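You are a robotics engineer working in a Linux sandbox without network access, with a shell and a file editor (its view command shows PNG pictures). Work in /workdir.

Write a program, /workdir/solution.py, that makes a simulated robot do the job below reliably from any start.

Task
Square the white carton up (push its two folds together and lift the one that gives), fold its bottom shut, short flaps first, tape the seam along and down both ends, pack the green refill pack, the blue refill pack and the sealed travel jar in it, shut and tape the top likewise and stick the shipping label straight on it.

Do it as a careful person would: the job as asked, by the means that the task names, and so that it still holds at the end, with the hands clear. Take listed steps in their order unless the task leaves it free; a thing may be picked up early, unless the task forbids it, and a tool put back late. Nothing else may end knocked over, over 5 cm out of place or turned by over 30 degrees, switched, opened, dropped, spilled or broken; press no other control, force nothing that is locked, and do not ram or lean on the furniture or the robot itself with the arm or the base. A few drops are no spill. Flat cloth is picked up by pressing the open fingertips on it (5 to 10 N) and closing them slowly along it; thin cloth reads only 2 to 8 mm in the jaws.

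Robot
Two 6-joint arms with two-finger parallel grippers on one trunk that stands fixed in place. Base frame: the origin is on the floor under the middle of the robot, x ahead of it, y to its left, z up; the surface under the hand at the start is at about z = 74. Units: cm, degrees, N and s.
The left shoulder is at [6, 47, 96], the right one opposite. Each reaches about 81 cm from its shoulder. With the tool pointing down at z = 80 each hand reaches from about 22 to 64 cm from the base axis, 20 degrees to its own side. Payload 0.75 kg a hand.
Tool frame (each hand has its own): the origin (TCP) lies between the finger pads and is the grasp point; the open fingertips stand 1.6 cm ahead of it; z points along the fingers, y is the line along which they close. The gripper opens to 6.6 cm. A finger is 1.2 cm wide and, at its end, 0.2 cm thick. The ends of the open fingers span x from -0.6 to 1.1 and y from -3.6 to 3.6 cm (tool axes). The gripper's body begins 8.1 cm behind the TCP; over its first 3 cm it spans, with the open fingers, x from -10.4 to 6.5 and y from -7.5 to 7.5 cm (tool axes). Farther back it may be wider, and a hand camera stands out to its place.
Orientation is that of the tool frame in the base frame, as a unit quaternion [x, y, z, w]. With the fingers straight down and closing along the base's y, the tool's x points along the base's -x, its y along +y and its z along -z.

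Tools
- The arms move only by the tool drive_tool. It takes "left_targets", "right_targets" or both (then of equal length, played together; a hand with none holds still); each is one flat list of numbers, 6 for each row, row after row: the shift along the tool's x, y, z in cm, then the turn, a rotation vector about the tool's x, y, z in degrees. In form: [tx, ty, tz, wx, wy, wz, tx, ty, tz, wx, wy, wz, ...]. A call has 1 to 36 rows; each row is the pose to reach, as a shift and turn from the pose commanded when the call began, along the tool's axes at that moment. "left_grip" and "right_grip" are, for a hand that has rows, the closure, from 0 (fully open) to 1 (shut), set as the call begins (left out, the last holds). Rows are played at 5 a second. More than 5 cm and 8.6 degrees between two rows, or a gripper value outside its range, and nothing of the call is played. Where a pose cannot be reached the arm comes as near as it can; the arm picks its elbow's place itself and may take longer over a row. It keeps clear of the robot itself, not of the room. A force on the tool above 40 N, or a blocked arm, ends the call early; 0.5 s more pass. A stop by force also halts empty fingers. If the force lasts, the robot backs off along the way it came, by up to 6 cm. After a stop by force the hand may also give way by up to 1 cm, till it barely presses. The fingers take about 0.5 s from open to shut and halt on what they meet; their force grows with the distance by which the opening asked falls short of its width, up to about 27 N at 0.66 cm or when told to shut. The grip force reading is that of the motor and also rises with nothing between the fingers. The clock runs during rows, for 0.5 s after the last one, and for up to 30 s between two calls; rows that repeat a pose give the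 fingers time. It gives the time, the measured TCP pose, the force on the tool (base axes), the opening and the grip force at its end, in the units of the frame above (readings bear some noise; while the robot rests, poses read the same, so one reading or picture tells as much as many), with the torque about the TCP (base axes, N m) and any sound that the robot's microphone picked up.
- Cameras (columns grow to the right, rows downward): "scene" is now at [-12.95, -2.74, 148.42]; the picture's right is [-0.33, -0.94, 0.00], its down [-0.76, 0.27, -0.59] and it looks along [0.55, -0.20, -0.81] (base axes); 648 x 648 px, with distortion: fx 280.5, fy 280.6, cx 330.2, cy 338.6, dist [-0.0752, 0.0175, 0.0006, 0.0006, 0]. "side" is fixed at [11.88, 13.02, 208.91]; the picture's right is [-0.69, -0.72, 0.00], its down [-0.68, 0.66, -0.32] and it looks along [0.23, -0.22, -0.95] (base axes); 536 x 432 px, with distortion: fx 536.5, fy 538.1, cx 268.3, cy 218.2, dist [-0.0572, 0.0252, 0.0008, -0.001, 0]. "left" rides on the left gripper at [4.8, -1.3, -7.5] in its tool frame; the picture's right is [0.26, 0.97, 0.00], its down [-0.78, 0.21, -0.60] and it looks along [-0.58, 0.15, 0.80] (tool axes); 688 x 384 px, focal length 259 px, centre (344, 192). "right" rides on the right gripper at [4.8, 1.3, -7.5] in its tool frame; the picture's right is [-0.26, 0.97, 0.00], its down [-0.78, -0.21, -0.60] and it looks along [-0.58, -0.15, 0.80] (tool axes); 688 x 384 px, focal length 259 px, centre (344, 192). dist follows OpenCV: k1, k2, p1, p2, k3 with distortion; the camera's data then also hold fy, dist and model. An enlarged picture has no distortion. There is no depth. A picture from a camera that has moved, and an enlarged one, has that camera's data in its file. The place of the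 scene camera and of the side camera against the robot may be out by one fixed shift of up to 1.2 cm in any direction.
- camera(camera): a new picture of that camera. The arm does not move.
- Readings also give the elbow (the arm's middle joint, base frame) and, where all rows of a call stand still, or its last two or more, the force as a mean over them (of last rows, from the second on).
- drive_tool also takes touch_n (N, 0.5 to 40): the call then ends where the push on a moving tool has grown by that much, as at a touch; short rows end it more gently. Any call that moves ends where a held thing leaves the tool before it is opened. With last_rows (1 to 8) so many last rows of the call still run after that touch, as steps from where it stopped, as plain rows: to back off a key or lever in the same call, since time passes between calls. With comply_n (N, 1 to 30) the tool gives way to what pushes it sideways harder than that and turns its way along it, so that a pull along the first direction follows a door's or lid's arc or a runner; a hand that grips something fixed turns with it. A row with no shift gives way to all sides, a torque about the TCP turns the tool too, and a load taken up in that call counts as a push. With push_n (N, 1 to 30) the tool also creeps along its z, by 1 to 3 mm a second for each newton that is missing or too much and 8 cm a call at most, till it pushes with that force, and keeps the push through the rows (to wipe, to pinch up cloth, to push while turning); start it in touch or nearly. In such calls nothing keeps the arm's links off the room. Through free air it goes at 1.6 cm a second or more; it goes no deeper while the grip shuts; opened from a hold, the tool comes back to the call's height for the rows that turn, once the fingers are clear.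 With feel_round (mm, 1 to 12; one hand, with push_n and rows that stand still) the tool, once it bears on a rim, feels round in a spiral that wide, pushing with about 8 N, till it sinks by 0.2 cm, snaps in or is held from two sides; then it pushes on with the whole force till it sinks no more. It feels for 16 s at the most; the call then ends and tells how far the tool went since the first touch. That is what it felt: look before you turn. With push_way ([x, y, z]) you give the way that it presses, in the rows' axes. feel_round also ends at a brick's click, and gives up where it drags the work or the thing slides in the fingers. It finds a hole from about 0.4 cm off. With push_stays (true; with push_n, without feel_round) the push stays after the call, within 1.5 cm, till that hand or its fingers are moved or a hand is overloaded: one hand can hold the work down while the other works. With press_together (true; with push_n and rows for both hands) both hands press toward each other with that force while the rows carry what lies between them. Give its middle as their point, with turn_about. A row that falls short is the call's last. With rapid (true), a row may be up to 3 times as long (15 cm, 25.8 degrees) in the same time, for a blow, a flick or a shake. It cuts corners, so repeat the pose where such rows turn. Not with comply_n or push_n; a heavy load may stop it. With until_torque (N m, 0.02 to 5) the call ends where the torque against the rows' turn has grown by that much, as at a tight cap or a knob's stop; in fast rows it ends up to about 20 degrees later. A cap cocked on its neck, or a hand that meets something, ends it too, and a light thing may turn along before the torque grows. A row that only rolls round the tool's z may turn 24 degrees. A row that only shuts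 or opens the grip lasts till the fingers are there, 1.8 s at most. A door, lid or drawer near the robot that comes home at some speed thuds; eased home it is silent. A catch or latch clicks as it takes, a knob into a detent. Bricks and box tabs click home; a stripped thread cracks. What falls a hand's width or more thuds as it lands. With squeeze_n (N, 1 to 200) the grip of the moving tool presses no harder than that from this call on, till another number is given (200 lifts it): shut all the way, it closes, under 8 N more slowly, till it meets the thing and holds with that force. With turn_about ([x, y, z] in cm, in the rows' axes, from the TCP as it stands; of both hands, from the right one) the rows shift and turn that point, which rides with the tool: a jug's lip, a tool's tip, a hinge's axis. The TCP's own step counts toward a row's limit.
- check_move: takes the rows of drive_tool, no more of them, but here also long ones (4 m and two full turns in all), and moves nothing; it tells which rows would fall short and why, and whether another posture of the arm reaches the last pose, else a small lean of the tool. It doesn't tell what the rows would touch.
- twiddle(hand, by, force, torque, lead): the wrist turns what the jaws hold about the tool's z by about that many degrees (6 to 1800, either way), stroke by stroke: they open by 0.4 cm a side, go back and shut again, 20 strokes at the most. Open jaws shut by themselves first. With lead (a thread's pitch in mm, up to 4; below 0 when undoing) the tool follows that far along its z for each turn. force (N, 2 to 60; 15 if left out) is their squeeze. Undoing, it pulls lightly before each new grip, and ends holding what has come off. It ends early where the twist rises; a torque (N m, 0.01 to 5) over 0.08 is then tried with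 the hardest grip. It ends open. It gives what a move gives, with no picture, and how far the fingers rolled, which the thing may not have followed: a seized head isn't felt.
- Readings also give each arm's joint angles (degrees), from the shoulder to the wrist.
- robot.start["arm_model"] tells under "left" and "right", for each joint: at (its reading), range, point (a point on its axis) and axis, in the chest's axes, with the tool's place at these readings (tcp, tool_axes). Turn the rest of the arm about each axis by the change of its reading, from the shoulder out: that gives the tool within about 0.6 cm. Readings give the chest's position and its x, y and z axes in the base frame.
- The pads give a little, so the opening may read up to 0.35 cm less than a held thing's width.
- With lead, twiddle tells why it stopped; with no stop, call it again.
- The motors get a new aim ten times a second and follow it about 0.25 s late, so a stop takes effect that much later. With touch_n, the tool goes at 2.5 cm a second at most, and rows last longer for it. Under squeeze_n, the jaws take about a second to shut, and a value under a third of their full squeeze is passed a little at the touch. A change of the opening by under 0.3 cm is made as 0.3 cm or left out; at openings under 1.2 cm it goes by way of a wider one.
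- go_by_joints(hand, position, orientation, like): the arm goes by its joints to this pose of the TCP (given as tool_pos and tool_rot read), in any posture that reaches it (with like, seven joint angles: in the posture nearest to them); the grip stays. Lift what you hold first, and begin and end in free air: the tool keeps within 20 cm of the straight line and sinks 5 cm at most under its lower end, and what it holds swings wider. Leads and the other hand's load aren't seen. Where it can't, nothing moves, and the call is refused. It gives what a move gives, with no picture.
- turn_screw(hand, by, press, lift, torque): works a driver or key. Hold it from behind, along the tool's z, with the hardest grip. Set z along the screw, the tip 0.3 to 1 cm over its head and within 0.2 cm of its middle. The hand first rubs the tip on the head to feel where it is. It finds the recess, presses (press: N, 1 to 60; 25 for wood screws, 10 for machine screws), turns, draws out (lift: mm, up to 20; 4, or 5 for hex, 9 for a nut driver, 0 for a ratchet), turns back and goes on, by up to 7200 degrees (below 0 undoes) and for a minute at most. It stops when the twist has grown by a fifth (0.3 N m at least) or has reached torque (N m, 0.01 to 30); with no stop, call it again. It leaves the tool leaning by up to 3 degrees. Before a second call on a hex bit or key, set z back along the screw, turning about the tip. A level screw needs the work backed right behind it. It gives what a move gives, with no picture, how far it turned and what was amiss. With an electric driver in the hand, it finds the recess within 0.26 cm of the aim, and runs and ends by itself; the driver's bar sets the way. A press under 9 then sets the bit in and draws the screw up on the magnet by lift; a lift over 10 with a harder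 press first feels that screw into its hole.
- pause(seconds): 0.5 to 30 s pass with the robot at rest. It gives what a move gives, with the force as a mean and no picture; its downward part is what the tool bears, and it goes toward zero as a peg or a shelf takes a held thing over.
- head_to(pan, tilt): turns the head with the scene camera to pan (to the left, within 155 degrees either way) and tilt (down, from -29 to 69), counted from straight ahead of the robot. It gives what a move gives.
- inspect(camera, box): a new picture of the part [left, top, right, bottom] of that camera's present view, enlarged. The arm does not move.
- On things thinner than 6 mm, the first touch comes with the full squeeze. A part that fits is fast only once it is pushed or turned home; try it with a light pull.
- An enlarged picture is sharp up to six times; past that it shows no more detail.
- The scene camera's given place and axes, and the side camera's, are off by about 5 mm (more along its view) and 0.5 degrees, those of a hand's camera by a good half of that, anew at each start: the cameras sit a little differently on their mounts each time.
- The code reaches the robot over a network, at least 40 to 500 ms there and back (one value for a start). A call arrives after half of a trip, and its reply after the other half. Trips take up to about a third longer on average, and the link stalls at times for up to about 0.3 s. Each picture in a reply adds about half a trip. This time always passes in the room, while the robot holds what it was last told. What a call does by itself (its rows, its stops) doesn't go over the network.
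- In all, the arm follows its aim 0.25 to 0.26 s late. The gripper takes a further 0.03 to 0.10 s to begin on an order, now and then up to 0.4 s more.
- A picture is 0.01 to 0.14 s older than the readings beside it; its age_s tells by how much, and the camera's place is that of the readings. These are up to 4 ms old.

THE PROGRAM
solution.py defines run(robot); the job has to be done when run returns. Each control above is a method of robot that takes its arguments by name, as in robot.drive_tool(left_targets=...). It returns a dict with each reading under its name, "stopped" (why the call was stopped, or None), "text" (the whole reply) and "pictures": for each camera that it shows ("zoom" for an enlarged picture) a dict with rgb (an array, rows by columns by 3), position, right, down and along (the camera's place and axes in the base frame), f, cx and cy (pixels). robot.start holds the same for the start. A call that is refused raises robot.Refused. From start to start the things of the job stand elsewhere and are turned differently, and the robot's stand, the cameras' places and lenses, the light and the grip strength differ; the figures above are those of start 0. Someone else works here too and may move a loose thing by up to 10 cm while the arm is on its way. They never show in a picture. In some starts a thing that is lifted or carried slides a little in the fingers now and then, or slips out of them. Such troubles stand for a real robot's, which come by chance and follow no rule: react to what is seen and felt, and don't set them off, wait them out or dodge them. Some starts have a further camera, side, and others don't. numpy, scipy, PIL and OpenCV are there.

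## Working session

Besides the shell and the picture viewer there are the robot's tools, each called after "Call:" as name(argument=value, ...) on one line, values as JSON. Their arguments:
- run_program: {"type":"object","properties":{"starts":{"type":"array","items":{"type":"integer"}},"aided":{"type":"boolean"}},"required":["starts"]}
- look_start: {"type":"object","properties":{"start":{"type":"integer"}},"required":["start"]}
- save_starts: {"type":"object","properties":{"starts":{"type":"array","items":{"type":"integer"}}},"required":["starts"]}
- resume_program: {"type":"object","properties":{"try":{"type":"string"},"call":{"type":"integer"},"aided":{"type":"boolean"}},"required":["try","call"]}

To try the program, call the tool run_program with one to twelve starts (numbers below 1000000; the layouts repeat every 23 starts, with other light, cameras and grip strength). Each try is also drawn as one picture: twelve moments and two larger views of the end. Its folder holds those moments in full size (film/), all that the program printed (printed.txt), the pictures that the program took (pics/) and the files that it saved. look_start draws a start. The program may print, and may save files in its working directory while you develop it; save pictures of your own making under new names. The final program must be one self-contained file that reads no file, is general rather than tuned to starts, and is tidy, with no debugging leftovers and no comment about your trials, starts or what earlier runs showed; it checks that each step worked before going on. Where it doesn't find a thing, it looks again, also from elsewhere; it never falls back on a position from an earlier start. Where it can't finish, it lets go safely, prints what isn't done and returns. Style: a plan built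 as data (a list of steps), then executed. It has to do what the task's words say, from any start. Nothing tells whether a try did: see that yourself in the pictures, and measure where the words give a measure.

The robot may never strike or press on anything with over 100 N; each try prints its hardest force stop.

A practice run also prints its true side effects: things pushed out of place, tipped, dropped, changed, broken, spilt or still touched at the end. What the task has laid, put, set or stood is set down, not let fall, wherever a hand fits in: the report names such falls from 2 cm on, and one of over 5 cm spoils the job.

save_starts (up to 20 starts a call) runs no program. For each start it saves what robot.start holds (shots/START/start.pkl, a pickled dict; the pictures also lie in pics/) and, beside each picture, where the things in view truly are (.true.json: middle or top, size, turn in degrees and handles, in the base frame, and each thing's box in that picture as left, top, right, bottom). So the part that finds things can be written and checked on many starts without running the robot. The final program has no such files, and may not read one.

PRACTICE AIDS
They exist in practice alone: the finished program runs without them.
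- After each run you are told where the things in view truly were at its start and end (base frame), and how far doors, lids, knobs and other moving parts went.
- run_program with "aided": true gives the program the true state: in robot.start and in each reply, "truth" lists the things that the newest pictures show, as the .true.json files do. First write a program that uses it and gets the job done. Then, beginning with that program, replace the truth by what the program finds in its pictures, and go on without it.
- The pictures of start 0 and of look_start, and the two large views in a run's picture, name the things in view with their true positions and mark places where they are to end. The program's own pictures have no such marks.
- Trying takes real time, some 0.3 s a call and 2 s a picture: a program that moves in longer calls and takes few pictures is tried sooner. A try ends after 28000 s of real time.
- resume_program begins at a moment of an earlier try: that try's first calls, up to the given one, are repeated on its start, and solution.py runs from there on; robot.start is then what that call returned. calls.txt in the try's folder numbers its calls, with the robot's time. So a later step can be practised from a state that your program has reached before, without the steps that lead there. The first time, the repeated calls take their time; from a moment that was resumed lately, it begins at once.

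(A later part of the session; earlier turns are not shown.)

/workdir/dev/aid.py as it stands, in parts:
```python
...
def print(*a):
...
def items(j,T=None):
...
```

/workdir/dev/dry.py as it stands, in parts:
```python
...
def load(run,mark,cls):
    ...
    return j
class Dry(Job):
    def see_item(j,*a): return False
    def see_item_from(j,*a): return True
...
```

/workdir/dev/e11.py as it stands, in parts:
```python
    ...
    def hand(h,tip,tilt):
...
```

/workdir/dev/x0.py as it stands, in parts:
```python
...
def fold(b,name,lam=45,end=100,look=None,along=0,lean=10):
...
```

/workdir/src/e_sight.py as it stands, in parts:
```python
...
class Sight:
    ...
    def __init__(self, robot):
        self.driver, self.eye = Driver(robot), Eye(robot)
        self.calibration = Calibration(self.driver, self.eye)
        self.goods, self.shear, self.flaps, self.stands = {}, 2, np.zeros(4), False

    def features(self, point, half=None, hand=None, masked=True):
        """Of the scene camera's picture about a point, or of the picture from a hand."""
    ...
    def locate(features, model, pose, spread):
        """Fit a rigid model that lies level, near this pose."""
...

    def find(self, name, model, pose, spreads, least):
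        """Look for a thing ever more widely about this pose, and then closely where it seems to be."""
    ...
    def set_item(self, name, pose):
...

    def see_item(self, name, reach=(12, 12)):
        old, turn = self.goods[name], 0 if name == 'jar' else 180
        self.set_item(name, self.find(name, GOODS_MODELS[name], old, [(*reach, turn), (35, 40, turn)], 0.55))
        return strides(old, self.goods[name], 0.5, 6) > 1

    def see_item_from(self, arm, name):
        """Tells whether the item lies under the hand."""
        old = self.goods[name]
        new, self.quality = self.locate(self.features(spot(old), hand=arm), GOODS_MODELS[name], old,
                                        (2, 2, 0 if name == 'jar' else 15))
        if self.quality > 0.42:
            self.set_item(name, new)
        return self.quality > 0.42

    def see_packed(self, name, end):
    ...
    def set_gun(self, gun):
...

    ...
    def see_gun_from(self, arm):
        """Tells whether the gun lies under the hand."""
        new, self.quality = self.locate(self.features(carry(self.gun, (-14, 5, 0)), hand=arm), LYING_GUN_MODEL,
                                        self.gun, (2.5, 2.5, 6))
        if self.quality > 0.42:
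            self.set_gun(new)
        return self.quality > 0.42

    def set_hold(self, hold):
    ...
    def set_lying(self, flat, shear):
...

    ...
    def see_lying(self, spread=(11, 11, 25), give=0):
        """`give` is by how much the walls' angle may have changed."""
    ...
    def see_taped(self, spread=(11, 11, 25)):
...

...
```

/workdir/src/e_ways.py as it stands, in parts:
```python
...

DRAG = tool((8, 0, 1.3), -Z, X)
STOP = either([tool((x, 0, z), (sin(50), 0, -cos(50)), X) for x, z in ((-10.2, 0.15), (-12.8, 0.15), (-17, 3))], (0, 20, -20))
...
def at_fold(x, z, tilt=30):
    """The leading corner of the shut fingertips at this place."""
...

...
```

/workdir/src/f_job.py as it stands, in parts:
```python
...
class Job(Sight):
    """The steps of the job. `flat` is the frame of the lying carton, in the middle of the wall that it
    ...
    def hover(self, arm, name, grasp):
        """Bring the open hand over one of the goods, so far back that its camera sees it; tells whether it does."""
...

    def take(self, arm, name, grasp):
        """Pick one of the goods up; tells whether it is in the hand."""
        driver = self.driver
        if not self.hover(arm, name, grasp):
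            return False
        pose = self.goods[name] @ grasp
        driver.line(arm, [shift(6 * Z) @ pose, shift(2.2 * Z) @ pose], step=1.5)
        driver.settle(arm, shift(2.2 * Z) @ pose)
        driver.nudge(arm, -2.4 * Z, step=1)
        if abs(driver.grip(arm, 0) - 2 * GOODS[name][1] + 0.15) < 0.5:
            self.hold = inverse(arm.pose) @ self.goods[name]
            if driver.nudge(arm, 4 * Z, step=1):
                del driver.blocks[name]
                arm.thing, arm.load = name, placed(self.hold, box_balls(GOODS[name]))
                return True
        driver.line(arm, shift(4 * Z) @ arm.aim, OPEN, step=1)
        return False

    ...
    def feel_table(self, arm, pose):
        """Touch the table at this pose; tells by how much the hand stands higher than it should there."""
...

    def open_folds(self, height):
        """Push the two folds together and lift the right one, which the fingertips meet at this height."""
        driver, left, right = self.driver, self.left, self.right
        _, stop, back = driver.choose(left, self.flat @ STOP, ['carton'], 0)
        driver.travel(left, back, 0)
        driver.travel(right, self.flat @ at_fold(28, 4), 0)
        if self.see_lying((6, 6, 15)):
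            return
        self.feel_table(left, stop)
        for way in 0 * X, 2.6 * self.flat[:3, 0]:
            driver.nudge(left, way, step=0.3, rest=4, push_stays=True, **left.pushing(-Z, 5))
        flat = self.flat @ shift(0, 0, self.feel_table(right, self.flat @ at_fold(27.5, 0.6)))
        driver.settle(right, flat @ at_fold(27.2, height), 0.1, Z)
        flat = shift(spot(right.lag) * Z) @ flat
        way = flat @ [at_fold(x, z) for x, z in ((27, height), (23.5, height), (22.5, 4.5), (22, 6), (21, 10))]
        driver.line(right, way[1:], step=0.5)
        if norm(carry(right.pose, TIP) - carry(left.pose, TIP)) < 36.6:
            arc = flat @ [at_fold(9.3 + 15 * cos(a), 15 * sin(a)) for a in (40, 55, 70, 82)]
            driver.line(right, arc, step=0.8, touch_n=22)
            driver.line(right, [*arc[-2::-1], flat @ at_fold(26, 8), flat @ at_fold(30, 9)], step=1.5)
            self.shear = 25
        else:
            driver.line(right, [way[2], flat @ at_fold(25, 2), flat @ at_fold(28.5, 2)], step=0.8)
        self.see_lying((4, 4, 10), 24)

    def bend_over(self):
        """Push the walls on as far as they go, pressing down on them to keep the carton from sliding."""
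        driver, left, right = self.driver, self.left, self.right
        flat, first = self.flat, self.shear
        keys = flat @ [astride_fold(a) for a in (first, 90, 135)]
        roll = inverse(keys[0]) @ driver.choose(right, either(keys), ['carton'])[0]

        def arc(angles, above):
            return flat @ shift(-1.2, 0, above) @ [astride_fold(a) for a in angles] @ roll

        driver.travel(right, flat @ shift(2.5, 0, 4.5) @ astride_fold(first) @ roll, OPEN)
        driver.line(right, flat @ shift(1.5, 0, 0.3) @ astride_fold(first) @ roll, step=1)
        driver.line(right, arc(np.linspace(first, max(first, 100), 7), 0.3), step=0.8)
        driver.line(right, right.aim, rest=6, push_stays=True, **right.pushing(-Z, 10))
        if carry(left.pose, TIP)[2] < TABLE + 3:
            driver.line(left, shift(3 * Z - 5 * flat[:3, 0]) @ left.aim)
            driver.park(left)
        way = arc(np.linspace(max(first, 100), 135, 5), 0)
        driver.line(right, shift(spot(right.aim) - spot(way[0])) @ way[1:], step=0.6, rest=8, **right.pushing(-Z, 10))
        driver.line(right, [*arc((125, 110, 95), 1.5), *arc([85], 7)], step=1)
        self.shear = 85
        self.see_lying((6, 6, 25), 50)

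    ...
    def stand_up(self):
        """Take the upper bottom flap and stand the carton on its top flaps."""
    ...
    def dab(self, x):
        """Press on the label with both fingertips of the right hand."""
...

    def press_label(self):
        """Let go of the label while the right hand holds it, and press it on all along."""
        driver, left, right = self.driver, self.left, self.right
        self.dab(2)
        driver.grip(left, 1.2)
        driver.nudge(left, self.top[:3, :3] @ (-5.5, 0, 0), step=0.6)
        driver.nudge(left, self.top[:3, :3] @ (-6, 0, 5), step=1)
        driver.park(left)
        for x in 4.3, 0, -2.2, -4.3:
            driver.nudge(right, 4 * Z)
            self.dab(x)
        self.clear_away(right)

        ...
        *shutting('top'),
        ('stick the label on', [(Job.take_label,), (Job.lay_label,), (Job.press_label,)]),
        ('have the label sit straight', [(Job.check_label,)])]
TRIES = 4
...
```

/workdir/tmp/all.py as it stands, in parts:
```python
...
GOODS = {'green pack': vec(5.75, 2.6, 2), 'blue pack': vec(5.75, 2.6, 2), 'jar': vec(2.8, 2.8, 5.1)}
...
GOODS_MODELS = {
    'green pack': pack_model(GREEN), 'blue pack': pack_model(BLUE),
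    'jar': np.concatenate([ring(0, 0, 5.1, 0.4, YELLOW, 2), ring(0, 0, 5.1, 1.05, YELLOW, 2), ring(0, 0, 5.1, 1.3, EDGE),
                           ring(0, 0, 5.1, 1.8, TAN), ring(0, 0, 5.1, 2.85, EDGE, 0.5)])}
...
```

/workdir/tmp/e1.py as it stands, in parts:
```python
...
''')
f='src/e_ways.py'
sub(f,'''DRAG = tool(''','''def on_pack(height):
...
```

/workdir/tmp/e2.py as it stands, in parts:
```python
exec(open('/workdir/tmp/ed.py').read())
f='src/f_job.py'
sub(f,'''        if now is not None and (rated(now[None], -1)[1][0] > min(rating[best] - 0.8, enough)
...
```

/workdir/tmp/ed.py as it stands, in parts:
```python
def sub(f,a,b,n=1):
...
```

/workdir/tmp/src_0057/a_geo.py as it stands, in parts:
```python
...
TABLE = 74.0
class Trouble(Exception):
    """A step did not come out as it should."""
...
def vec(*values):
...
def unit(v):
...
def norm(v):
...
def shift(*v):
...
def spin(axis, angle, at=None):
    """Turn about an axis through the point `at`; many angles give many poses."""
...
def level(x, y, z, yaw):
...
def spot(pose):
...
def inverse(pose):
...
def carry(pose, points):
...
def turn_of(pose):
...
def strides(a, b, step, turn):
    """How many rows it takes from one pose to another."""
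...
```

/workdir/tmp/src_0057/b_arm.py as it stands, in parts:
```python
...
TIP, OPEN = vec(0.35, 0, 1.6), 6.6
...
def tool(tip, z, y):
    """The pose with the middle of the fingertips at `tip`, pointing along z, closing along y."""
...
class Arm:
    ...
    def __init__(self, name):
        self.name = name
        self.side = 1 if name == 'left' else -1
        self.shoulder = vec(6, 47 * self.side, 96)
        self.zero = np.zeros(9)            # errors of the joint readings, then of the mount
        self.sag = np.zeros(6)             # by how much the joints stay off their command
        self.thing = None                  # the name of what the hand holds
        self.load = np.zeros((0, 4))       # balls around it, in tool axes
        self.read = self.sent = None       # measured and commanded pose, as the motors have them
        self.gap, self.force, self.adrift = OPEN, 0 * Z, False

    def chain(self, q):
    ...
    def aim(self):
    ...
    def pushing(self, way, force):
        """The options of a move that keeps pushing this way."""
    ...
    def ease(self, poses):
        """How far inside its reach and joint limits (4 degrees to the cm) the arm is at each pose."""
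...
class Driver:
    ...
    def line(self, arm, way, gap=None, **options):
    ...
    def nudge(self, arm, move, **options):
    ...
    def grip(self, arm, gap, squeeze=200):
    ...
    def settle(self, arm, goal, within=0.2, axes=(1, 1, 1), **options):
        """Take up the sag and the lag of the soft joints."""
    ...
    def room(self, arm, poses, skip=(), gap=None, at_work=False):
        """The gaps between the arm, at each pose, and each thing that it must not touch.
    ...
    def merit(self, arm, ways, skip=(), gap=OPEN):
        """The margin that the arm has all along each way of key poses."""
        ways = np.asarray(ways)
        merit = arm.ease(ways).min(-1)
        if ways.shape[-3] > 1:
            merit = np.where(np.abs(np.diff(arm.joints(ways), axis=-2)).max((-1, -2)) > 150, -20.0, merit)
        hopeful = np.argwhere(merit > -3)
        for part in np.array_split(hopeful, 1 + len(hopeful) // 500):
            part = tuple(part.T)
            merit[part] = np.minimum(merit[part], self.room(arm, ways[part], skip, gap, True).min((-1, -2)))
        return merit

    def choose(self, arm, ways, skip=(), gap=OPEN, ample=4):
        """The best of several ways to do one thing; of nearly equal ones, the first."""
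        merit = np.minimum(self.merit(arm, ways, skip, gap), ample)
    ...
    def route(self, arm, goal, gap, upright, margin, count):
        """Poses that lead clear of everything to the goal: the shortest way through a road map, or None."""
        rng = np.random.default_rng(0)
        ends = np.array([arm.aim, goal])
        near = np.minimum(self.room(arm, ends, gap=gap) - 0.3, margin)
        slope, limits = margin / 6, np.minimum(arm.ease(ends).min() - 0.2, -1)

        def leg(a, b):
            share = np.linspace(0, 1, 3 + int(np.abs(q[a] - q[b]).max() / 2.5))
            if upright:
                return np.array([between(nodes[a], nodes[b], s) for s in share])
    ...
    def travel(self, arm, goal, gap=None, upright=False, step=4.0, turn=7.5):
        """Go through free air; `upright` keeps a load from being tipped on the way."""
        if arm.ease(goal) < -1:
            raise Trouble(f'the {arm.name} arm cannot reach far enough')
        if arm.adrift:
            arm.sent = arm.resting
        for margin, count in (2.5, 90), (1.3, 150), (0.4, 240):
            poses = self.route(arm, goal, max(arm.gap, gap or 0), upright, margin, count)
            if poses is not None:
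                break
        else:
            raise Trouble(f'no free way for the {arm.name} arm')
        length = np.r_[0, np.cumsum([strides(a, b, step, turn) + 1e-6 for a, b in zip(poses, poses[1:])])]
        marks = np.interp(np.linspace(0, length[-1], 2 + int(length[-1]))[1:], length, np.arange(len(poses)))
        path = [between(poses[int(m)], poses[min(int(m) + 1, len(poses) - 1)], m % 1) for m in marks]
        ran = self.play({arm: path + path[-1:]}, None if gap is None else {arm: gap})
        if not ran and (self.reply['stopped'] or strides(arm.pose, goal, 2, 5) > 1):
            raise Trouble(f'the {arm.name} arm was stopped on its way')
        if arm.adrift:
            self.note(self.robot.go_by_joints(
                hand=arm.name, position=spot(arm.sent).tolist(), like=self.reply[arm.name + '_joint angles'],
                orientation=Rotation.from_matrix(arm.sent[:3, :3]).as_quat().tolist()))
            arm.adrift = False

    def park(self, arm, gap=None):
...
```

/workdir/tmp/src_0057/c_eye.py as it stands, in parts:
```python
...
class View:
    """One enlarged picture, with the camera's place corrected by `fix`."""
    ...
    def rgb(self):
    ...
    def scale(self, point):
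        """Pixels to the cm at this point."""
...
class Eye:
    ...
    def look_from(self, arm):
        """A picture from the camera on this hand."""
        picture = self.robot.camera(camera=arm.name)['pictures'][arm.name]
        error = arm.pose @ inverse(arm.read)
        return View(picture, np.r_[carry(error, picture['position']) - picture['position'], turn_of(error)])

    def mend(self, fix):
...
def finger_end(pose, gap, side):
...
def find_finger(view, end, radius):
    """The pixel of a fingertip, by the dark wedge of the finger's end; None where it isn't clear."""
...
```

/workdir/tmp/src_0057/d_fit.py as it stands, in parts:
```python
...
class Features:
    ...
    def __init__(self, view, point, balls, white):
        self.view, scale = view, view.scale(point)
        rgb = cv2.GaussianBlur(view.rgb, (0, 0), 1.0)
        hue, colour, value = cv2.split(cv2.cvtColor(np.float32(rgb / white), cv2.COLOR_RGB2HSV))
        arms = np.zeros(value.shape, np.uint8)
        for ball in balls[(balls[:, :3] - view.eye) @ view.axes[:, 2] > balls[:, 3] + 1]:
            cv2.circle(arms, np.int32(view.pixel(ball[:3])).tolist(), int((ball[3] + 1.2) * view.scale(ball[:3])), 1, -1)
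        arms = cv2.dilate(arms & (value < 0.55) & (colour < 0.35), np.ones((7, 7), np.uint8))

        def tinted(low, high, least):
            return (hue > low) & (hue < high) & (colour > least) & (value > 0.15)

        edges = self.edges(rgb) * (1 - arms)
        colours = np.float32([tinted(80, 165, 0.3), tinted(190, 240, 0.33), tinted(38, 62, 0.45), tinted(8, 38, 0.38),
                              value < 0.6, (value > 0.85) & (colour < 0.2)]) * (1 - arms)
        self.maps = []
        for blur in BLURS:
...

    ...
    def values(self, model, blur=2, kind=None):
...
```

```bash
cd /workdir; cp -r src tmp/src_0325; cat > tmp/e3.py <<'E'
exec(open('/workdir/tmp/ed.py').read())
f='src/c_eye.py'
sub(f,'''        """A picture from the camera on this hand."""
        picture = self.robot.camera(camera=arm.name)['pictures'][arm.name]
        error = arm.pose @ inverse(arm.read)
        return View(picture, np.r_[carry(error, picture['position']) - picture['position'], turn_of(error)])
''','''        """A picture from the camera on this empty hand; the fingertips in it tell how the camera sits on its mount."""
        picture = self.robot.camera(camera=arm.name)['pictures'][arm.name]
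        error = arm.pose @ inverse(arm.read)
        view = View(picture, np.r_[carry(error, picture['position']) - picture['position'], turn_of(error)])
        for side, misses in arm.finger_misses.items():
            end = finger_end(arm.pose, arm.gap, side)
            pixel = find_finger(view, end, 1.0)
            if pixel is not None:
                misses.append((pixel - view.pixel(end)[:4].mean(0)) / view.scale(end[0]))
        known = [np.median(misses, 0) for misses in arm.finger_misses.values() if misses]
        if known:
            view.eye = view.eye - 0.8 * view.axes[:, :2] @ np.mean(known, 0)
        return view
''')
f='src/b_arm.py'
sub(f,'''        self.gap, self.force, self.adrift = OPEN, 0 * Z, False
''','''        self.refused = []                  # poses that the arm did not get to
        self.finger_misses = {-1: [], 1: []}
        self.gap, self.force, self.adrift = OPEN, 0 * Z, False
''')
sub(f,'''            merit[part] = np.minimum(merit[part], self.room(arm, ways[part], skip, gap, True).min((-1, -2)))
''','''            merit[part] = np.minimum(merit[part], self.room(arm, ways[part], skip, gap, True).min((-1, -2)))
        for pose in arm.refused:
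            same = (np.abs(ways - pose) < (0.12, 0.12, 0.12, 2)).all((-1, -2)).any(-1)
            merit = np.where(same, np.minimum(merit, 0) - 2.5, merit)
''')
sub(f,"rng = np.random.default_rng(0)","rng = np.random.default_rng(len(arm.refused))")
sub(f,'''            raise Trouble(f'the {arm.name} arm was stopped on its way')
''','''            arm.refused.append(goal)
            raise Trouble(f'the {arm.name} arm was stopped on its way')
''')
f='src/d_fit.py'
sub(f,'''        colours = np.float32([tinted(80, 165, 0.3), tinted(190, 240, 0.33), tinted(38, 62, 0.45), tinted(8, 38, 0.38),
''','''        brown = tinted(8, np.where(rgb[..., 0] > 248, 56, 38), 0.38)          # overexposed, brown turns yellow
        colours = np.float32([tinted(80, 165, 0.3), tinted(190, 240, 0.33), tinted(38, 62, 0.45), brown,
''')
f='src/e_sight.py'
sub(f,'''        self.goods, self.shear, self.flaps, self.stands = {}, 2, np.zeros(4), False
''','''        self.goods, self.doubts, self.shear, self.flaps, self.stands = {}, {}, 2, np.zeros(4), False
''')
sub(f,'''        old, turn = self.goods[name], 0 if name == 'jar' else 180
        self.set_item(name, self.find(name, GOODS_MODELS[name], old, [(*reach, turn), (35, 40, turn)], 0.55))
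        return strides(old, self.goods[name], 0.5, 6) > 1
''','''        """Looks near its place, then there with the left hand, and then all over the table."""
        old, model, turn = self.goods[name], GOODS_MODELS[name], 0 if name == 'jar' else 180
        others = [pose for other, pose in self.goods.items() if other != name and other in self.driver.blocks]
        for look in (lambda: self.find(name, model, old, [(*reach, turn)], 0.55),
                     lambda: self.find_by_hand(name, model, old, (11, 11, turn)),
                     lambda: self.find(name, model, old, [(35, 40, turn)], 0.55)):
            with suppress(Trouble):
                new = look()
                if all(norm(spot(new - pose)) > 3 for pose in others):
                    self.set_item(name, new)
                    return strides(old, new, 0.5, 6) > 1
        raise Trouble(f'the {name} is not to be seen')

    def find_by_hand(self, name, model, pose, spread):
        """Look for a thing about this pose with the left hand, from well above."""
        driver, arm = self.driver, self.driver.left
        driver.travel(arm, driver.choose(arm, shift(spot(pose)) @ OVERLOOKS, ample=3)[0], OPEN)
        found, quality = self.locate(self.features(spot(pose), hand=arm), model, pose, spread)
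        driver.park(arm)
        if quality < 0.55:
            raise Trouble(f'the {name} is not to be seen')
        return found

    def borne_out(self, name, pose):
        """Whether a hand's look bore a thing out; if it doubts twice what the head sees, the head is right."""
        doubted = self.doubts.pop(name, None)
        if self.quality > 0.42 or doubted is not None and strides(doubted, pose, 1, 8) < 1:
            return True
        self.doubts[name] = pose
        return False
''')
sub(f,'''            self.set_item(name, new)
        return self.quality > 0.42
''','''            self.set_item(name, new)
        return self.borne_out(name, old)
''')
sub(f,'''            self.set_gun(new)
        return self.quality > 0.42
''','''            self.set_gun(new)
        return self.borne_out('gun', self.gun)
''')
f='src/e_ways.py'
sub(f,'''DRAG = tool(''','''OVERLOOKS = np.array([[spin(Z, turn) @ spin(Y, lean) @ tool(0 * Z, -Z, Y) @ shift(6, 0, -20)]
                      for lean, turn in product((0, 20, -20, 40), range(0, 360, 30))])
DRAG = tool(''')
f='src/f_job.py'
sub(f,'''    def take(self, arm, name, grasp):
        """Pick one of the goods up; tells whether it is in the hand."""
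        driver = self.driver
        if not self.hover(arm, name, grasp):
            return False
        pose = self.goods[name] @ grasp
        driver.line(arm, [shift(6 * Z) @ pose, shift(2.2 * Z) @ pose], step=1.5)
        driver.settle(arm, shift(2.2 * Z) @ pose)
        driver.nudge(arm, -2.4 * Z, step=1)
        if abs(driver.grip(arm, 0) - 2 * GOODS[name][1] + 0.15) < 0.5:
''','''    def feel_down(self, arm, pose):
        """Lower the open fingers to this pose; where one lands on the thing, step aside. Tells whether they are down."""
        driver = self.driver
        driver.line(arm, [shift(z * Z) @ pose for z in (6, 3.6)], step=1.5)
        for aside in 0, 0.5, -0.5, 0:
            driver.settle(arm, shift(3.6 * Z) @ pose @ shift(aside * Y))
            for _ in range(3):
                ran = driver.nudge(arm, -(spot(arm.pose - pose)[2] + 0.2) * Z, step=0.4, touch_n=9)
                height = spot(arm.pose - pose)[2]
                if height < 2.8:
                    break
            if height < 1.4:
                return ran or driver.nudge(arm, -height * Z, step=0.5)
            driver.nudge(arm, (4 - height) * Z, step=1)
        return False

    def take(self, arm, name, grasp):
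        """Pick one of the goods up; tells whether it is in the hand."""
        driver = self.driver
        if not self.hover(arm, name, grasp):
            return False
        if self.feel_down(arm, self.goods[name] @ grasp) and abs(driver.grip(arm, 0) - 2 * GOODS[name][1] + 0.15) < 0.5:
''')
sub(f,'''    def open_folds(self, height):
        """Push the two folds together and lift the right one, which the fingertips meet at this height."""
        driver, left, right = self.driver, self.left, self.right
        _, stop, back = driver.choose(left, self.flat @ STOP, ['carton'], 0)
        driver.travel(left, back, 0)
        driver.travel(right, self.flat @ at_fold(28, 4), 0)
        if self.see_lying((6, 6, 15)):
            return
        self.feel_table(left, stop)
        for way in 0 * X, 2.6 * self.flat[:3, 0]:
            driver.nudge(left, way, step=0.3, rest=4, push_stays=True, **left.pushing(-Z, 5))
''','''    def near_left_fold(self):
        """Bring the shut left hand near the left fold; gives its pose on the table before it."""
        _, stop, back = self.driver.choose(self.left, self.flat @ STOP, ['carton'], 0)
        self.driver.travel(self.left, back, 0)
        return stop

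    def stop_left_fold(self, stop):
        """Press the left fingertips on the table and slide them up to the fold."""
        self.feel_table(self.left, stop)
        for way in 0 * X, 2.6 * self.flat[:3, 0]:
            self.driver.nudge(self.left, way, step=0.3, rest=4, push_stays=True, **self.left.pushing(-Z, 5))

    def open_folds(self, height):
        """Push the two folds together and lift the right one, which the fingertips meet at this height."""
        driver, left, right = self.driver, self.left, self.right
        stop = self.near_left_fold()
        driver.travel(right, self.flat @ at_fold(28, 4), 0)
        if self.see_lying((6, 6, 15)):
            return
        self.stop_left_fold(stop)
''')
sub(f,'''        flat, first = self.flat, self.shear
''','''        flat, first, force = self.flat, self.shear, 11
        if carry(left.pose, TIP)[2] > TABLE + 3:
            self.stop_left_fold(self.near_left_fold())
            force = 16
''')
sub(f,'''        driver.line(right, right.aim, rest=6, push_stays=True, **right.pushing(-Z, 10))
        if carry(left.pose, TIP)[2] < TABLE + 3:
            driver.line(left, shift(3 * Z - 5 * flat[:3, 0]) @ left.aim)
            driver.park(left)
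''','''        driver.line(right, right.aim, rest=6, push_stays=True, **right.pushing(-Z, force))
        driver.line(left, shift(3 * Z - 5 * flat[:3, 0]) @ left.aim)
        driver.park(left)
''')
sub(f,"step=0.6, rest=8, **right.pushing(-Z, 10))","step=0.6, rest=8, **right.pushing(-Z, force))")
sub(f,'''    def press_label(self):
        """Let go of the label while the right hand holds it, and press it on all along."""
        driver, left, right = self.driver, self.left, self.right
        self.dab(2)
        driver.grip(left, 1.2)
        driver.nudge(left, self.top[:3, :3] @ (-5.5, 0, 0), step=0.6)
        driver.nudge(left, self.top[:3, :3] @ (-6, 0, 5), step=1)
        driver.park(left)
        for x''','''    def leave_label(self):
        """Draw the left hand back from the label, tipped up by as much as its wrist needs."""
        left = self.left
        tip, across = carry(left.aim, TIP), unit(left.aim[:3, 2] * (X + Y)) @ spin(Z, -90)[:3, :3]
        ways = np.array([[shift(self.top[:3, :3] @ (x, 0, max(-5.5 - x, 0) * 0.85)) @ spin(across, tipped * min(-x / 4, 1), tip) @ left.aim
                          for x in (-1.4, -2.8, -4.1, -5.5, -7.5, -9.5, -11.5)] for tipped in (0, 6, 12, 18, -6)])
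        self.driver.grip(left, 1.2)
        self.driver.line(left, ways[np.argmax(np.minimum(left.ease(ways).min(1), -0.8))], step=0.8)
        self.driver.park(left)

    def press_label(self):
        """Let go of the label while the right hand holds it, and press it on all along."""
        driver, right = self.driver, self.right
        holding = norm(spot(self.left.pose - self.top)) < 12
        if not holding:
            self.see_taped()
        self.dab(2)
        if holding:
            self.leave_label()
        for x''')
sub(f,'''        ('stick the label on', [(Job.take_label,), (Job.lay_label,), (Job.press_label,)]),
        ('have the label sit straight', [(Job.check_label,)])]''','''        ('lay the label on', [(Job.take_label,), (Job.lay_label,)]),
        ('press the label on, straight', [(Job.press_label,), (Job.check_label,)])]''')
E
python3 tmp/e3.py; grep -n "def spin" -A8 src/a_geo.py; sed -i "s/^    def see_item(j,\*a): return False/    doubts={}\n&/" dev/dry.py; cat > tmp/t.py <<'E'
exec(open('/workdir/tmp/t2.py').read())
from PIL import Image
import json
if sys.argv[1]=='0':
    j=load('164_start1262',4,Dry); j.shear=60; j.set_lying(j.flat,60); j.driver.park(j.right); j.bend_over(); print('bend ok')
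    j.features=lambda *a,**k:None; j.locate=lambda f,m,p,s:(p,0.9)
    for n in j.goods: j.find_by_hand(n,None,j.goods[n],None)
    j.left.refused.append(j.left.aim); j.right.refused.append(j.right.aim); j.stand_up(); print('ok')
    a=j.left; P0=tool((40,0,86),vec(0.6,-0.6,-0.5),Z); ac=unit(P0[:3,2]*(X+Y))@spin(Z,-90)[:3,:3]; print((spin(ac,10,carry(P0,TIP))@P0)[:3,2],P0[:3,2])
else:
    j=load('164_start1262',4,Dry); f='runs/166_start1275/pics/580_left'; m=json.load(open(f+'.json')); m=m.get('camera',m) if isinstance(m.get('camera'),dict) else m
    pic={k:m[k] for k in('position','right','down','along','f','cx','cy')}; pic['position']=np.array(pic['position']); pic['rgb']=np.asarray(Image.open(f+'.png').convert('RGB'))
    v=View(pic,np.zeros(6)); A=np.array([[0.26,0.97,0],[-0.78,0.21,-0.6],[-0.58,0.15,0.8]]).T; u,_,w=np.linalg.svd(A); A=u@w
    pose=np.eye(4); pose[:3,:3]=v.axes@A.T; pose[:3,3]=v.eye-pose[:3,:3]@vec(4.8,-1.3,-7.5); j.left.read=pose; j.left.gap=6.6; j.left.zero*=0
    class R: camera=lambda s,camera:{'pictures':{'left':pic}}
    j.eye.robot=R(); j.white=1
    for k in range(2):
        v2=j.eye.look_from(j.left); print((v2.eye-v.eye)@pose[:3,:3], [ (find_finger(v2,finger_end(pose,6.6,s),1.0),v2.pixel(finger_end(pose,6.6,s))[:4].mean(0)) for s in(-1,1)])
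    F=Job.features(j,carry(pose,(0,0,11)),hand=j.left); print(Job.locate(F,GOODS_MODELS['jar'],level(52,30,79.1,0),(11,11,0)))
E
./dry.sh >/dev/null; cat tmp/o0 tmp/o1 | tail -22 | cut -c1-220; S="[21,18]" ./dry.sh tmp/t5.py 160; grep '!!' tmp/o0 tmp/o1
```

```text
59:def spin(axis, angle, at=None):
60-    """Turn about an axis through the point `at`; many angles give many poses."""
61-    x, y, z = unit(axis)
62-    cross = np.array([[0, -z, y, 0], [z, 0, -x, 0], [-y, x, 0, 0], [0, 0, 0, 0]])
63-    angle = np.asarray(angle, float)[..., None, None]
64-    pose = np.eye(4) + sin(angle) * cross + (1 - cos(angle)) * (cross @ cross)
65-    return pose if at is None else shift(at) @ pose @ shift(-np.asarray(at))
66-
67-
bend ok
ok
[ 0.5 -0.5 -0.6] [ 0.6 -0.6 -0.5]
[0.3 0.4 0.2] [(array([244., 134.]), array([246.2, 133.6])), (None, array([415.6, 173.8]))]
[0.3 0.4 0.2] [(array([244., 134.]), array([246.2, 133.6])), (None, array([415.6, 173.8]))]
(array([[ 1. ,  0. ,  0. , 63. ],
       [ 0. ,  1. ,  0. , 35.7],
       [ 0. ,  0. ,  1. , 79.1],
       [ 0. ,  0. ,  0. ,  1. ]]), np.float64(0.8785359477124183))
18 e23 lab(47 12) gun-29 roll6 3.4/-0.4 2.3/-1.2 3.4/-0.4 2.3/-1.2 squar74 (40.1 -18.0 74.0 y-80) own 0.9 0l:label0.8 4r:plat0.7; closi86 (32.6 -11.5 86.3 y-90)
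21 e30 lab(56 0) gun0 roll6 5.5/-0.6 5.4/1.0 5.5/-0.6 5.4/1.0 closi93 (35.3 -13.0 93.7 y-90) own 0.2 0l:ease0.5@0 r58 1r:ease0.3@0 r59 5r:ease0.6@0 r58; packi86
```

```bash
cd /workdir; cat src/[a-f]*.py > solution.py; python3 -m py_compile solution.py && cp solution.py tmp/final_0441.py; wc solution.py; diff tmp/final_0325.py solution.py
```

```text
  2595  15862 129408 solution.py
176a177,178
>         self.refused = []                  # poses that the arm did not get to
>         self.finger_misses = {-1: [], 1: []}
378a381,383
>         for pose in arm.refused:
>             same = (np.abs(ways - pose) < (0.12, 0.12, 0.12, 2)).all((-1, -2)).any(-1)
>             merit = np.where(same, np.minimum(merit, 0) - 2.5, merit)
388c393
<         rng = np.random.default_rng(0)
---
>         rng = np.random.default_rng(len(arm.refused))
451a457
>             arm.refused.append(goal)
536c542
<         """A picture from the camera on this hand."""
---
>         """A picture from the camera on this empty hand; the fingertips in it tell how the camera sits on its mount."""
539c545,554
<         return View(picture, np.r_[carry(error, picture['position']) - picture['position'], turn_of(error)])
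---
>         view = View(picture, np.r_[carry(error, picture['position']) - picture['position'], turn_of(error)])
>         for side, misses in arm.finger_misses.items():
>             end = finger_end(arm.pose, arm.gap, side)
>             pixel = find_finger(view, end, 1.0)
>             if pixel is not None:
>                 misses.append((pixel - view.pixel(end)[:4].mean(0)) / view.scale(end[0]))
>         known = [np.median(misses, 0) for misses in arm.finger_misses.values() if misses]
>         if known:
>             view.eye = view.eye - 0.8 * view.axes[:, :2] @ np.mean(known, 0)
>         return view
712c727,728
<         colours = np.float32([tinted(80, 165, 0.3), tinted(190, 240, 0.33), tinted(38, 62, 0.45), tinted(8, 38, 0.38),
---
>         brown = tinted(8, np.where(rgb[..., 0] > 248, 56, 38), 0.38)          # overexposed, brown turns yellow
>         colours = np.float32([tinted(80, 165, 0.3), tinted(190, 240, 0.33), tinted(38, 62, 0.45), brown,
925c941
<         self.goods, self.shear, self.flaps, self.stands = {}, 2, np.zeros(4), False
---
>         self.goods, self.doubts, self.shear, self.flaps, self.stands = {}, {}, 2, np.zeros(4), False
1011,1013c1027,1056
<         old, turn = self.goods[name], 0 if name == 'jar' else 180
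<         self.set_item(name, self.find(name, GOODS_MODELS[name], old, [(*reach, turn), (35, 40, turn)], 0.55))
<         return strides(old, self.goods[name], 0.5, 6) > 1
---
>         """Looks near its place, then there with the left hand, and then all over the table."""
>         old, model, turn = self.goods[name], GOODS_MODELS[name], 0 if name == 'jar' else 180
>         others = [pose for other, pose in self.goods.items() if other != name and other in self.driver.blocks]
>         for look in (lambda: self.find(name, model, old, [(*reach, turn)], 0.55),
>                      lambda: self.find_by_hand(name, model, old, (11, 11, turn)),
>                      lambda: self.find(name, model, old, [(35, 40, turn)], 0.55)):
>             with suppress(Trouble):
>                 new = look()
>                 if all(norm(spot(new - pose)) > 3 for pose in others):
>                     self.set_item(name, new)
>                     return strides(old, new, 0.5, 6) > 1
>         raise Trouble(f'the {name} is not to be seen')
> 
>     def find_by_hand(self, name, model, pose, spread):
>         """Look for a thing about this pose with the left hand, from well above."""
>         driver, arm = self.driver, self.driver.left
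>         driver.travel(arm, driver.choose(arm, shift(spot(pose)) @ OVERLOOKS, ample=3)[0], OPEN)
>         found, quality = self.locate(self.features(spot(pose), hand=arm), model, pose, spread)
>         driver.park(arm)
>         if quality < 0.55:
>             raise Trouble(f'the {name} is not to be seen')
>         return found
> 
>     def borne_out(self, name, pose):
>         """Whether a hand's look bore a thing out; if it doubts twice what the head sees, the head is right."""
>         doubted = self.doubts.pop(name, None)
>         if self.quality > 0.42 or doubted is not None and strides(doubted, pose, 1, 8) < 1:
>             return True
>         self.doubts[name] = pose
>         return False
1022c1065
<         return self.quality > 0.42
---
>         return self.borne_out(name, old)
1050c1093
<         return self.quality > 0.42
---
>         return self.borne_out('gun', self.gun)
1243a1287,1288
> OVERLOOKS = np.array([[spin(Z, turn) @ spin(Y, lean) @ tool(0 * Z, -Z, Y) @ shift(6, 0, -20)]
>                       for lean, turn in product((0, 20, -20, 40), range(0, 360, 30))])
1497a1543,1558
>     def feel_down(self, arm, pose):
>         """Lower the open fingers to this pose; where one lands on the thing, step aside. Tells whether they are down."""
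>         driver = self.driver
>         driver.line(arm, [shift(z * Z) @ pose for z in (6, 3.6)], step=1.5)
>         for aside in 0, 0.5, -0.5, 0:
>             driver.settle(arm, shift(3.6 * Z) @ pose @ shift(aside * Y))
>             for _ in range(3):
>                 ran = driver.nudge(arm, -(spot(arm.pose - pose)[2] + 0.2) * Z, step=0.4, touch_n=9)
>                 height = spot(arm.pose - pose)[2]
>                 if height < 2.8:
>                     break
>             if height < 1.4:
>                 return ran or driver.nudge(arm, -height * Z, step=0.5)
>             driver.nudge(arm, (4 - height) * Z, step=1)
>         return False
> 
1503,1507c1564
<         pose = self.goods[name] @ grasp
<         driver.line(arm, [shift(6 * Z) @ pose, shift(2.2 * Z) @ pose], step=1.5)
<         driver.settle(arm, shift(2.2 * Z) @ pose)
<         driver.nudge(arm, -2.4 * Z, step=1)
<         if abs(driver.grip(arm, 0) - 2 * GOODS[name][1] + 0.15) < 0.5:
---
>         if self.feel_down(arm, self.goods[name] @ grasp) and abs(driver.grip(arm, 0) - 2 * GOODS[name][1] + 0.15) < 0.5:
1654a1712,1723
>     def near_left_fold(self):
>         """Bring the shut left hand near the left fold; gives its pose on the table before it."""
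>         _, stop, back = self.driver.choose(self.left, self.flat @ STOP, ['carton'], 0)
>         self.driver.travel(self.left, back, 0)
>         return stop
> 
>     def stop_left_fold(self, stop):
>         """Press the left fingertips on the table and slide them up to the fold."""
>         self.feel_table(self.left, stop)
>         for way in 0 * X, 2.6 * self.flat[:3, 0]:
>             self.driver.nudge(self.left, way, step=0.3, rest=4, push_stays=True, **self.left.pushing(-Z, 5))
> 
1658,1659c1727
<         _, stop, back = driver.choose(left, self.flat @ STOP, ['carton'], 0)
<         driver.travel(left, back, 0)
---
>         stop = self.near_left_fold()
1663,1665c1731
<         self.feel_table(left, stop)
<         for way in 0 * X, 2.6 * self.flat[:3, 0]:
<             driver.nudge(left, way, step=0.3, rest=4, push_stays=True, **left.pushing(-Z, 5))
---
>         self.stop_left_fold(stop)
1683c1749,1752
<         flat, first = self.flat, self.shear
---
>         flat, first, force = self.flat, self.shear, 11
>         if carry(left.pose, TIP)[2] > TABLE + 3:
>             self.stop_left_fold(self.near_left_fold())
>             force = 16
1693,1696c1762,1764
<         driver.line(right, right.aim, rest=6, push_stays=True, **right.pushing(-Z, 10))
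<         if carry(left.pose, TIP)[2] < TABLE + 3:
<             driver.line(left, shift(3 * Z - 5 * flat[:3, 0]) @ left.aim)
<             driver.park(left)
---
>         driver.line(right, right.aim, rest=6, push_stays=True, **right.pushing(-Z, force))
>         driver.line(left, shift(3 * Z - 5 * flat[:3, 0]) @ left.aim)
>         driver.park(left)
1698c1766
<         driver.line(right, shift(spot(right.aim) - spot(way[0])) @ way[1:], step=0.6, rest=8, **right.pushing(-Z, 10))
---
>         driver.line(right, shift(spot(right.aim) - spot(way[0])) @ way[1:], step=0.6, rest=8, **right.pushing(-Z, force))
2409a2478,2487
>     def leave_label(self):
>         """Draw the left hand back from the label, tipped up by as much as its wrist needs."""
>         left = self.left
>         tip, across = carry(left.aim, TIP), unit(left.aim[:3, 2] * (X + Y)) @ spin(Z, -90)[:3, :3]
>         ways = np.array([[shift(self.top[:3, :3] @ (x, 0, max(-5.5 - x, 0) * 0.85)) @ spin(across, tipped * min(-x / 4, 1), tip) @ left.aim
>                           for x in (-1.4, -2.8, -4.1, -5.5, -7.5, -9.5, -11.5)] for tipped in (0, 6, 12, 18, -6)])
>         self.driver.grip(left, 1.2)
>         self.driver.line(left, ways[np.argmax(np.minimum(left.ease(ways).min(1), -0.8))], step=0.8)
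>         self.driver.park(left)
> 
2412c2490,2493
<         driver, left, right = self.driver, self.left, self.right
---
>         driver, right = self.driver, self.right
>         holding = norm(spot(self.left.pose - self.top)) < 12
>         if not holding:
>             self.see_taped()
2414,2417c2495,2496
<         driver.grip(left, 1.2)
<         driver.nudge(left, self.top[:3, :3] @ (-5.5, 0, 0), step=0.6)
<         driver.nudge(left, self.top[:3, :3] @ (-6, 0, 5), step=1)
<         driver.park(left)
---
>         if holding:
>             self.leave_label()
2488,2489c2567,2568
<         ('stick the label on', [(Job.take_label,), (Job.lay_label,), (Job.press_label,)]),
<         ('have the label sit straight', [(Job.check_label,)])]
---
>         ('lay the label on', [(Job.take_label,), (Job.lay_label,)]),
>         ('press the label on, straight', [(Job.press_label,), (Job.check_label,)])]
```

Call:
run_program(starts=[1275,1283])

```text
start 1275: the program ran to its end; ended at 1422 s after 716 calls; force stops 0; side effects: none; picture: runs/167_start1275/film.png
truly, at the start (base frame, cm): refill pack middle [28.6, 12.8, 76.0], turned -54.0 degrees; white carton inside top [25.7, -14.1, 81.8], turned -75.0 degrees; refill pack middle [27.4, 30.8, 76.0], turned 111.0 degrees; sealed travel jar middle [44.6, 24.7, 79.1], turned 83.0 degrees; shipping label middle [43.1, 10.7, 81.5], turned -64.0 degrees; label feeder middle [45.5, 11.9, 77.7], turned -64.0 degrees; white carton left wall middle [30.1, -9.3, 74.8], turned to 2.0 degrees (shut 90.0, open 0.0); white carton left top flap middle [39.3, -6.9, 74.8], turned to 0.0 degrees (shut 90.0, open 0.0); white carton front top flap middle [40.6, -10.2, 74.2], turned to 0.0 degrees (shut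 90.0, open 0.0); white carton left bottom flap middle [20.9, -11.8, 74.8], turned to 0.0 degrees (shut 90.0, open 0.0); white carton front bottom flap middle [21.4, -15.3, 74.2], turned to 0.0 degrees (shut 90.0, open 0.0); white carton back wall middle [34.8, -27.2, 75.1], turned to 178.0 degrees (shut 90.0, open 0.0); white carton back top flap middle [44.4, -24.7, 75.1], turned to 0.0 degrees (shut 90.0, open 0.0); white carton back bottom flap middle [25.3, -29.8, 75.1], turned to 0.0 degrees (shut 90.0, open 0.0); leaflet middle [72.7, -18.5, 87.3], turned -80.0 degrees
truly, at the end (base frame, cm): white carton middle [39.7, -14.1, 80.2], turned -95.0 degrees; refill pack middle [33.4, -6.4, 76.7], turned -8.0 degrees; white carton inside top [32.1, -13.4, 74.8], turned -95.0 degrees; refill pack middle [32.5, -20.6, 76.7], turned 0.0 degrees; sealed travel jar middle [34.0, -13.9, 79.5], turned 80.0 degrees; shipping label middle [34.6, -13.6, 86.5], turned 174.0 degrees; blue tape gun middle [34.4, -55.9, 76.9], turned 21.0 degrees
truly, parts that move: white carton left wall turns from 90 (shut) to 0 (open) degrees: 2 at the start, 2 to 135 on the way, 89.1 at the end; white carton left top flap turns from 90 (shut) to 0 (open) degrees: 0 at the start, -0.3 to 160.9 on the way, 96.8 at the end; white carton front top flap turns from 90 (shut) to 0 (open) degrees: 0 at the start, -87.3 to 91 on the way, 90.7 at the end; white carton left bottom flap turns from 90 (shut) to 0 (open) degrees: 0 at the start, 0 to 172 on the way, 89.7 at the end; white carton front bottom flap turns from 90 (shut) to 0 (open) degrees: 0 at the start, -1.5 to 91 on the way, 90 at the end; white carton back wall turns from 90 (shut) to 0 (open) degrees: 178 at the start, 45 to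 178 on the way, 90.9 at the end; white carton back top flap turns from 90 (shut) to 0 (open) degrees: 0 at the start, -1.2 to 90.9 on the way, 90.6 at the end; white carton back bottom flap turns from 90 (shut) to 0 (open) degrees: 0 at the start, -2.5 to 91.3 on the way, 90 at the end
The carton is packed, taped and labelled.

start 1283: the program ran to its end; ended at 1848 s after 947 calls; force stops 0; side effects: none; picture: runs/167_start1283/film.png
truly, at the start (base frame, cm): refill pack middle [31.3, 12.2, 76.0], turned -168.0 degrees; white carton inside top [27.0, -9.5, 81.8], turned -80.0 degrees; refill pack middle [24.9, 40.0, 76.0], turned 179.0 degrees; sealed travel jar middle [31.0, 32.4, 79.1], turned -84.0 degrees; shipping label middle [47.2, 11.5, 81.5], turned -94.0 degrees; white carton left wall middle [31.7, -5.0, 74.8], turned to 2.0 degrees (shut 90.0, open 0.0); white carton left bottom flap middle [22.4, -6.7, 74.8], turned to 0.0 degrees (shut 90.0, open 0.0); white carton front bottom flap middle [22.6, -10.3, 74.2], turned to 0.0 degrees (shut 90.0, open 0.0); white carton left top flap middle [41.0, -3.3, 74.8], turned to 0.0 degrees (shut 90.0, open 0.0); white carton front top flap middle [42.1, -6.7, 74.2], turned to 0.0 degrees (shut 90.0, open 0.0); white carton back wall middle [35.0, -23.2, 75.1], turned to 178.0 degrees (shut 90.0, open 0.0); white carton back bottom flap middle [25.3, -25.0, 75.1], turned to 0.0 degrees (shut 90.0, open 0.0); label feeder middle [49.8, 11.3, 77.7], turned -94.0 degrees; white carton back top flap middle [44.7, -21.5, 75.1], turned to 0.0 degrees (shut 90.0, open 0.0)
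truly, at the end (base frame, cm): white carton middle [39.2, -11.4, 80.2], turned -91.0 degrees; refill pack middle [32.1, -4.7, 76.7], turned -2.0 degrees; white carton inside top [31.5, -11.2, 74.8], turned -91.0 degrees; refill pack middle [32.6, -18.7, 76.7], turned 4.0 degrees; sealed travel jar middle [33.7, -11.9, 79.5], turned -80.0 degrees; shipping label middle [34.3, -11.9, 86.5], turned 179.0 degrees
truly, parts that move: white carton left wall turns from 90 (shut) to 0 (open) degrees: 2 at the start, 2 to 135 on the way, 87.4 at the end; white carton left bottom flap turns from 90 (shut) to 0 (open) degrees: 0 at the start, 0 to 172 on the way, 89.7 at the end; white carton front bottom flap turns from 90 (shut) to 0 (open) degrees: 0 at the start, -0.3 to 90.6 on the way, 90 at the end; white carton left top flap turns from 90 (shut) to 0 (open) degrees: 0 at the start, 0 to 161.2 on the way, 96.2 at the end; white carton front top flap turns from 90 (shut) to 0 (open) degrees: 0 at the start, -81.1 to 90.5 on the way, 90.5 at the end; white carton back wall turns from 90 (shut) to 0 (open) degrees: 178 at the start, 45 to 178 on the way, 92.6 at the end; white carton back bottom flap turns from 90 (shut) to 0 (open) degrees: 0 at the start, -7.9 to 90.8 on the way, 90 at the end; white carton back top flap turns from 90 (shut) to 0 (open) degrees: 0 at the start, -1.5 to 90.5 on the way, 90.5 at the end
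Could not shut and tape the bottom: the tape does not run along the seam and down both ends.
The carton is packed, taped and labelled.
```

```bash
cd /workdir; cat runs/167_start1283/printed.txt | tail -20; grep -n "touch_n\": 9\|touch_n=9\|touch_n': 9" runs/167_start1275/calls.txt | head -30; head -5 runs/167_start1275/calls.txt
```

```text
Could not shut and tape the bottom: the tape does not run along the seam and down both ends.
The carton is packed, taped and labelled.
1 1.3 s head_to
2 1.4 s camera
3 4.5 s drive_tool
4 5.3 s go_by_joints
5 9.7 s drive_tool
```

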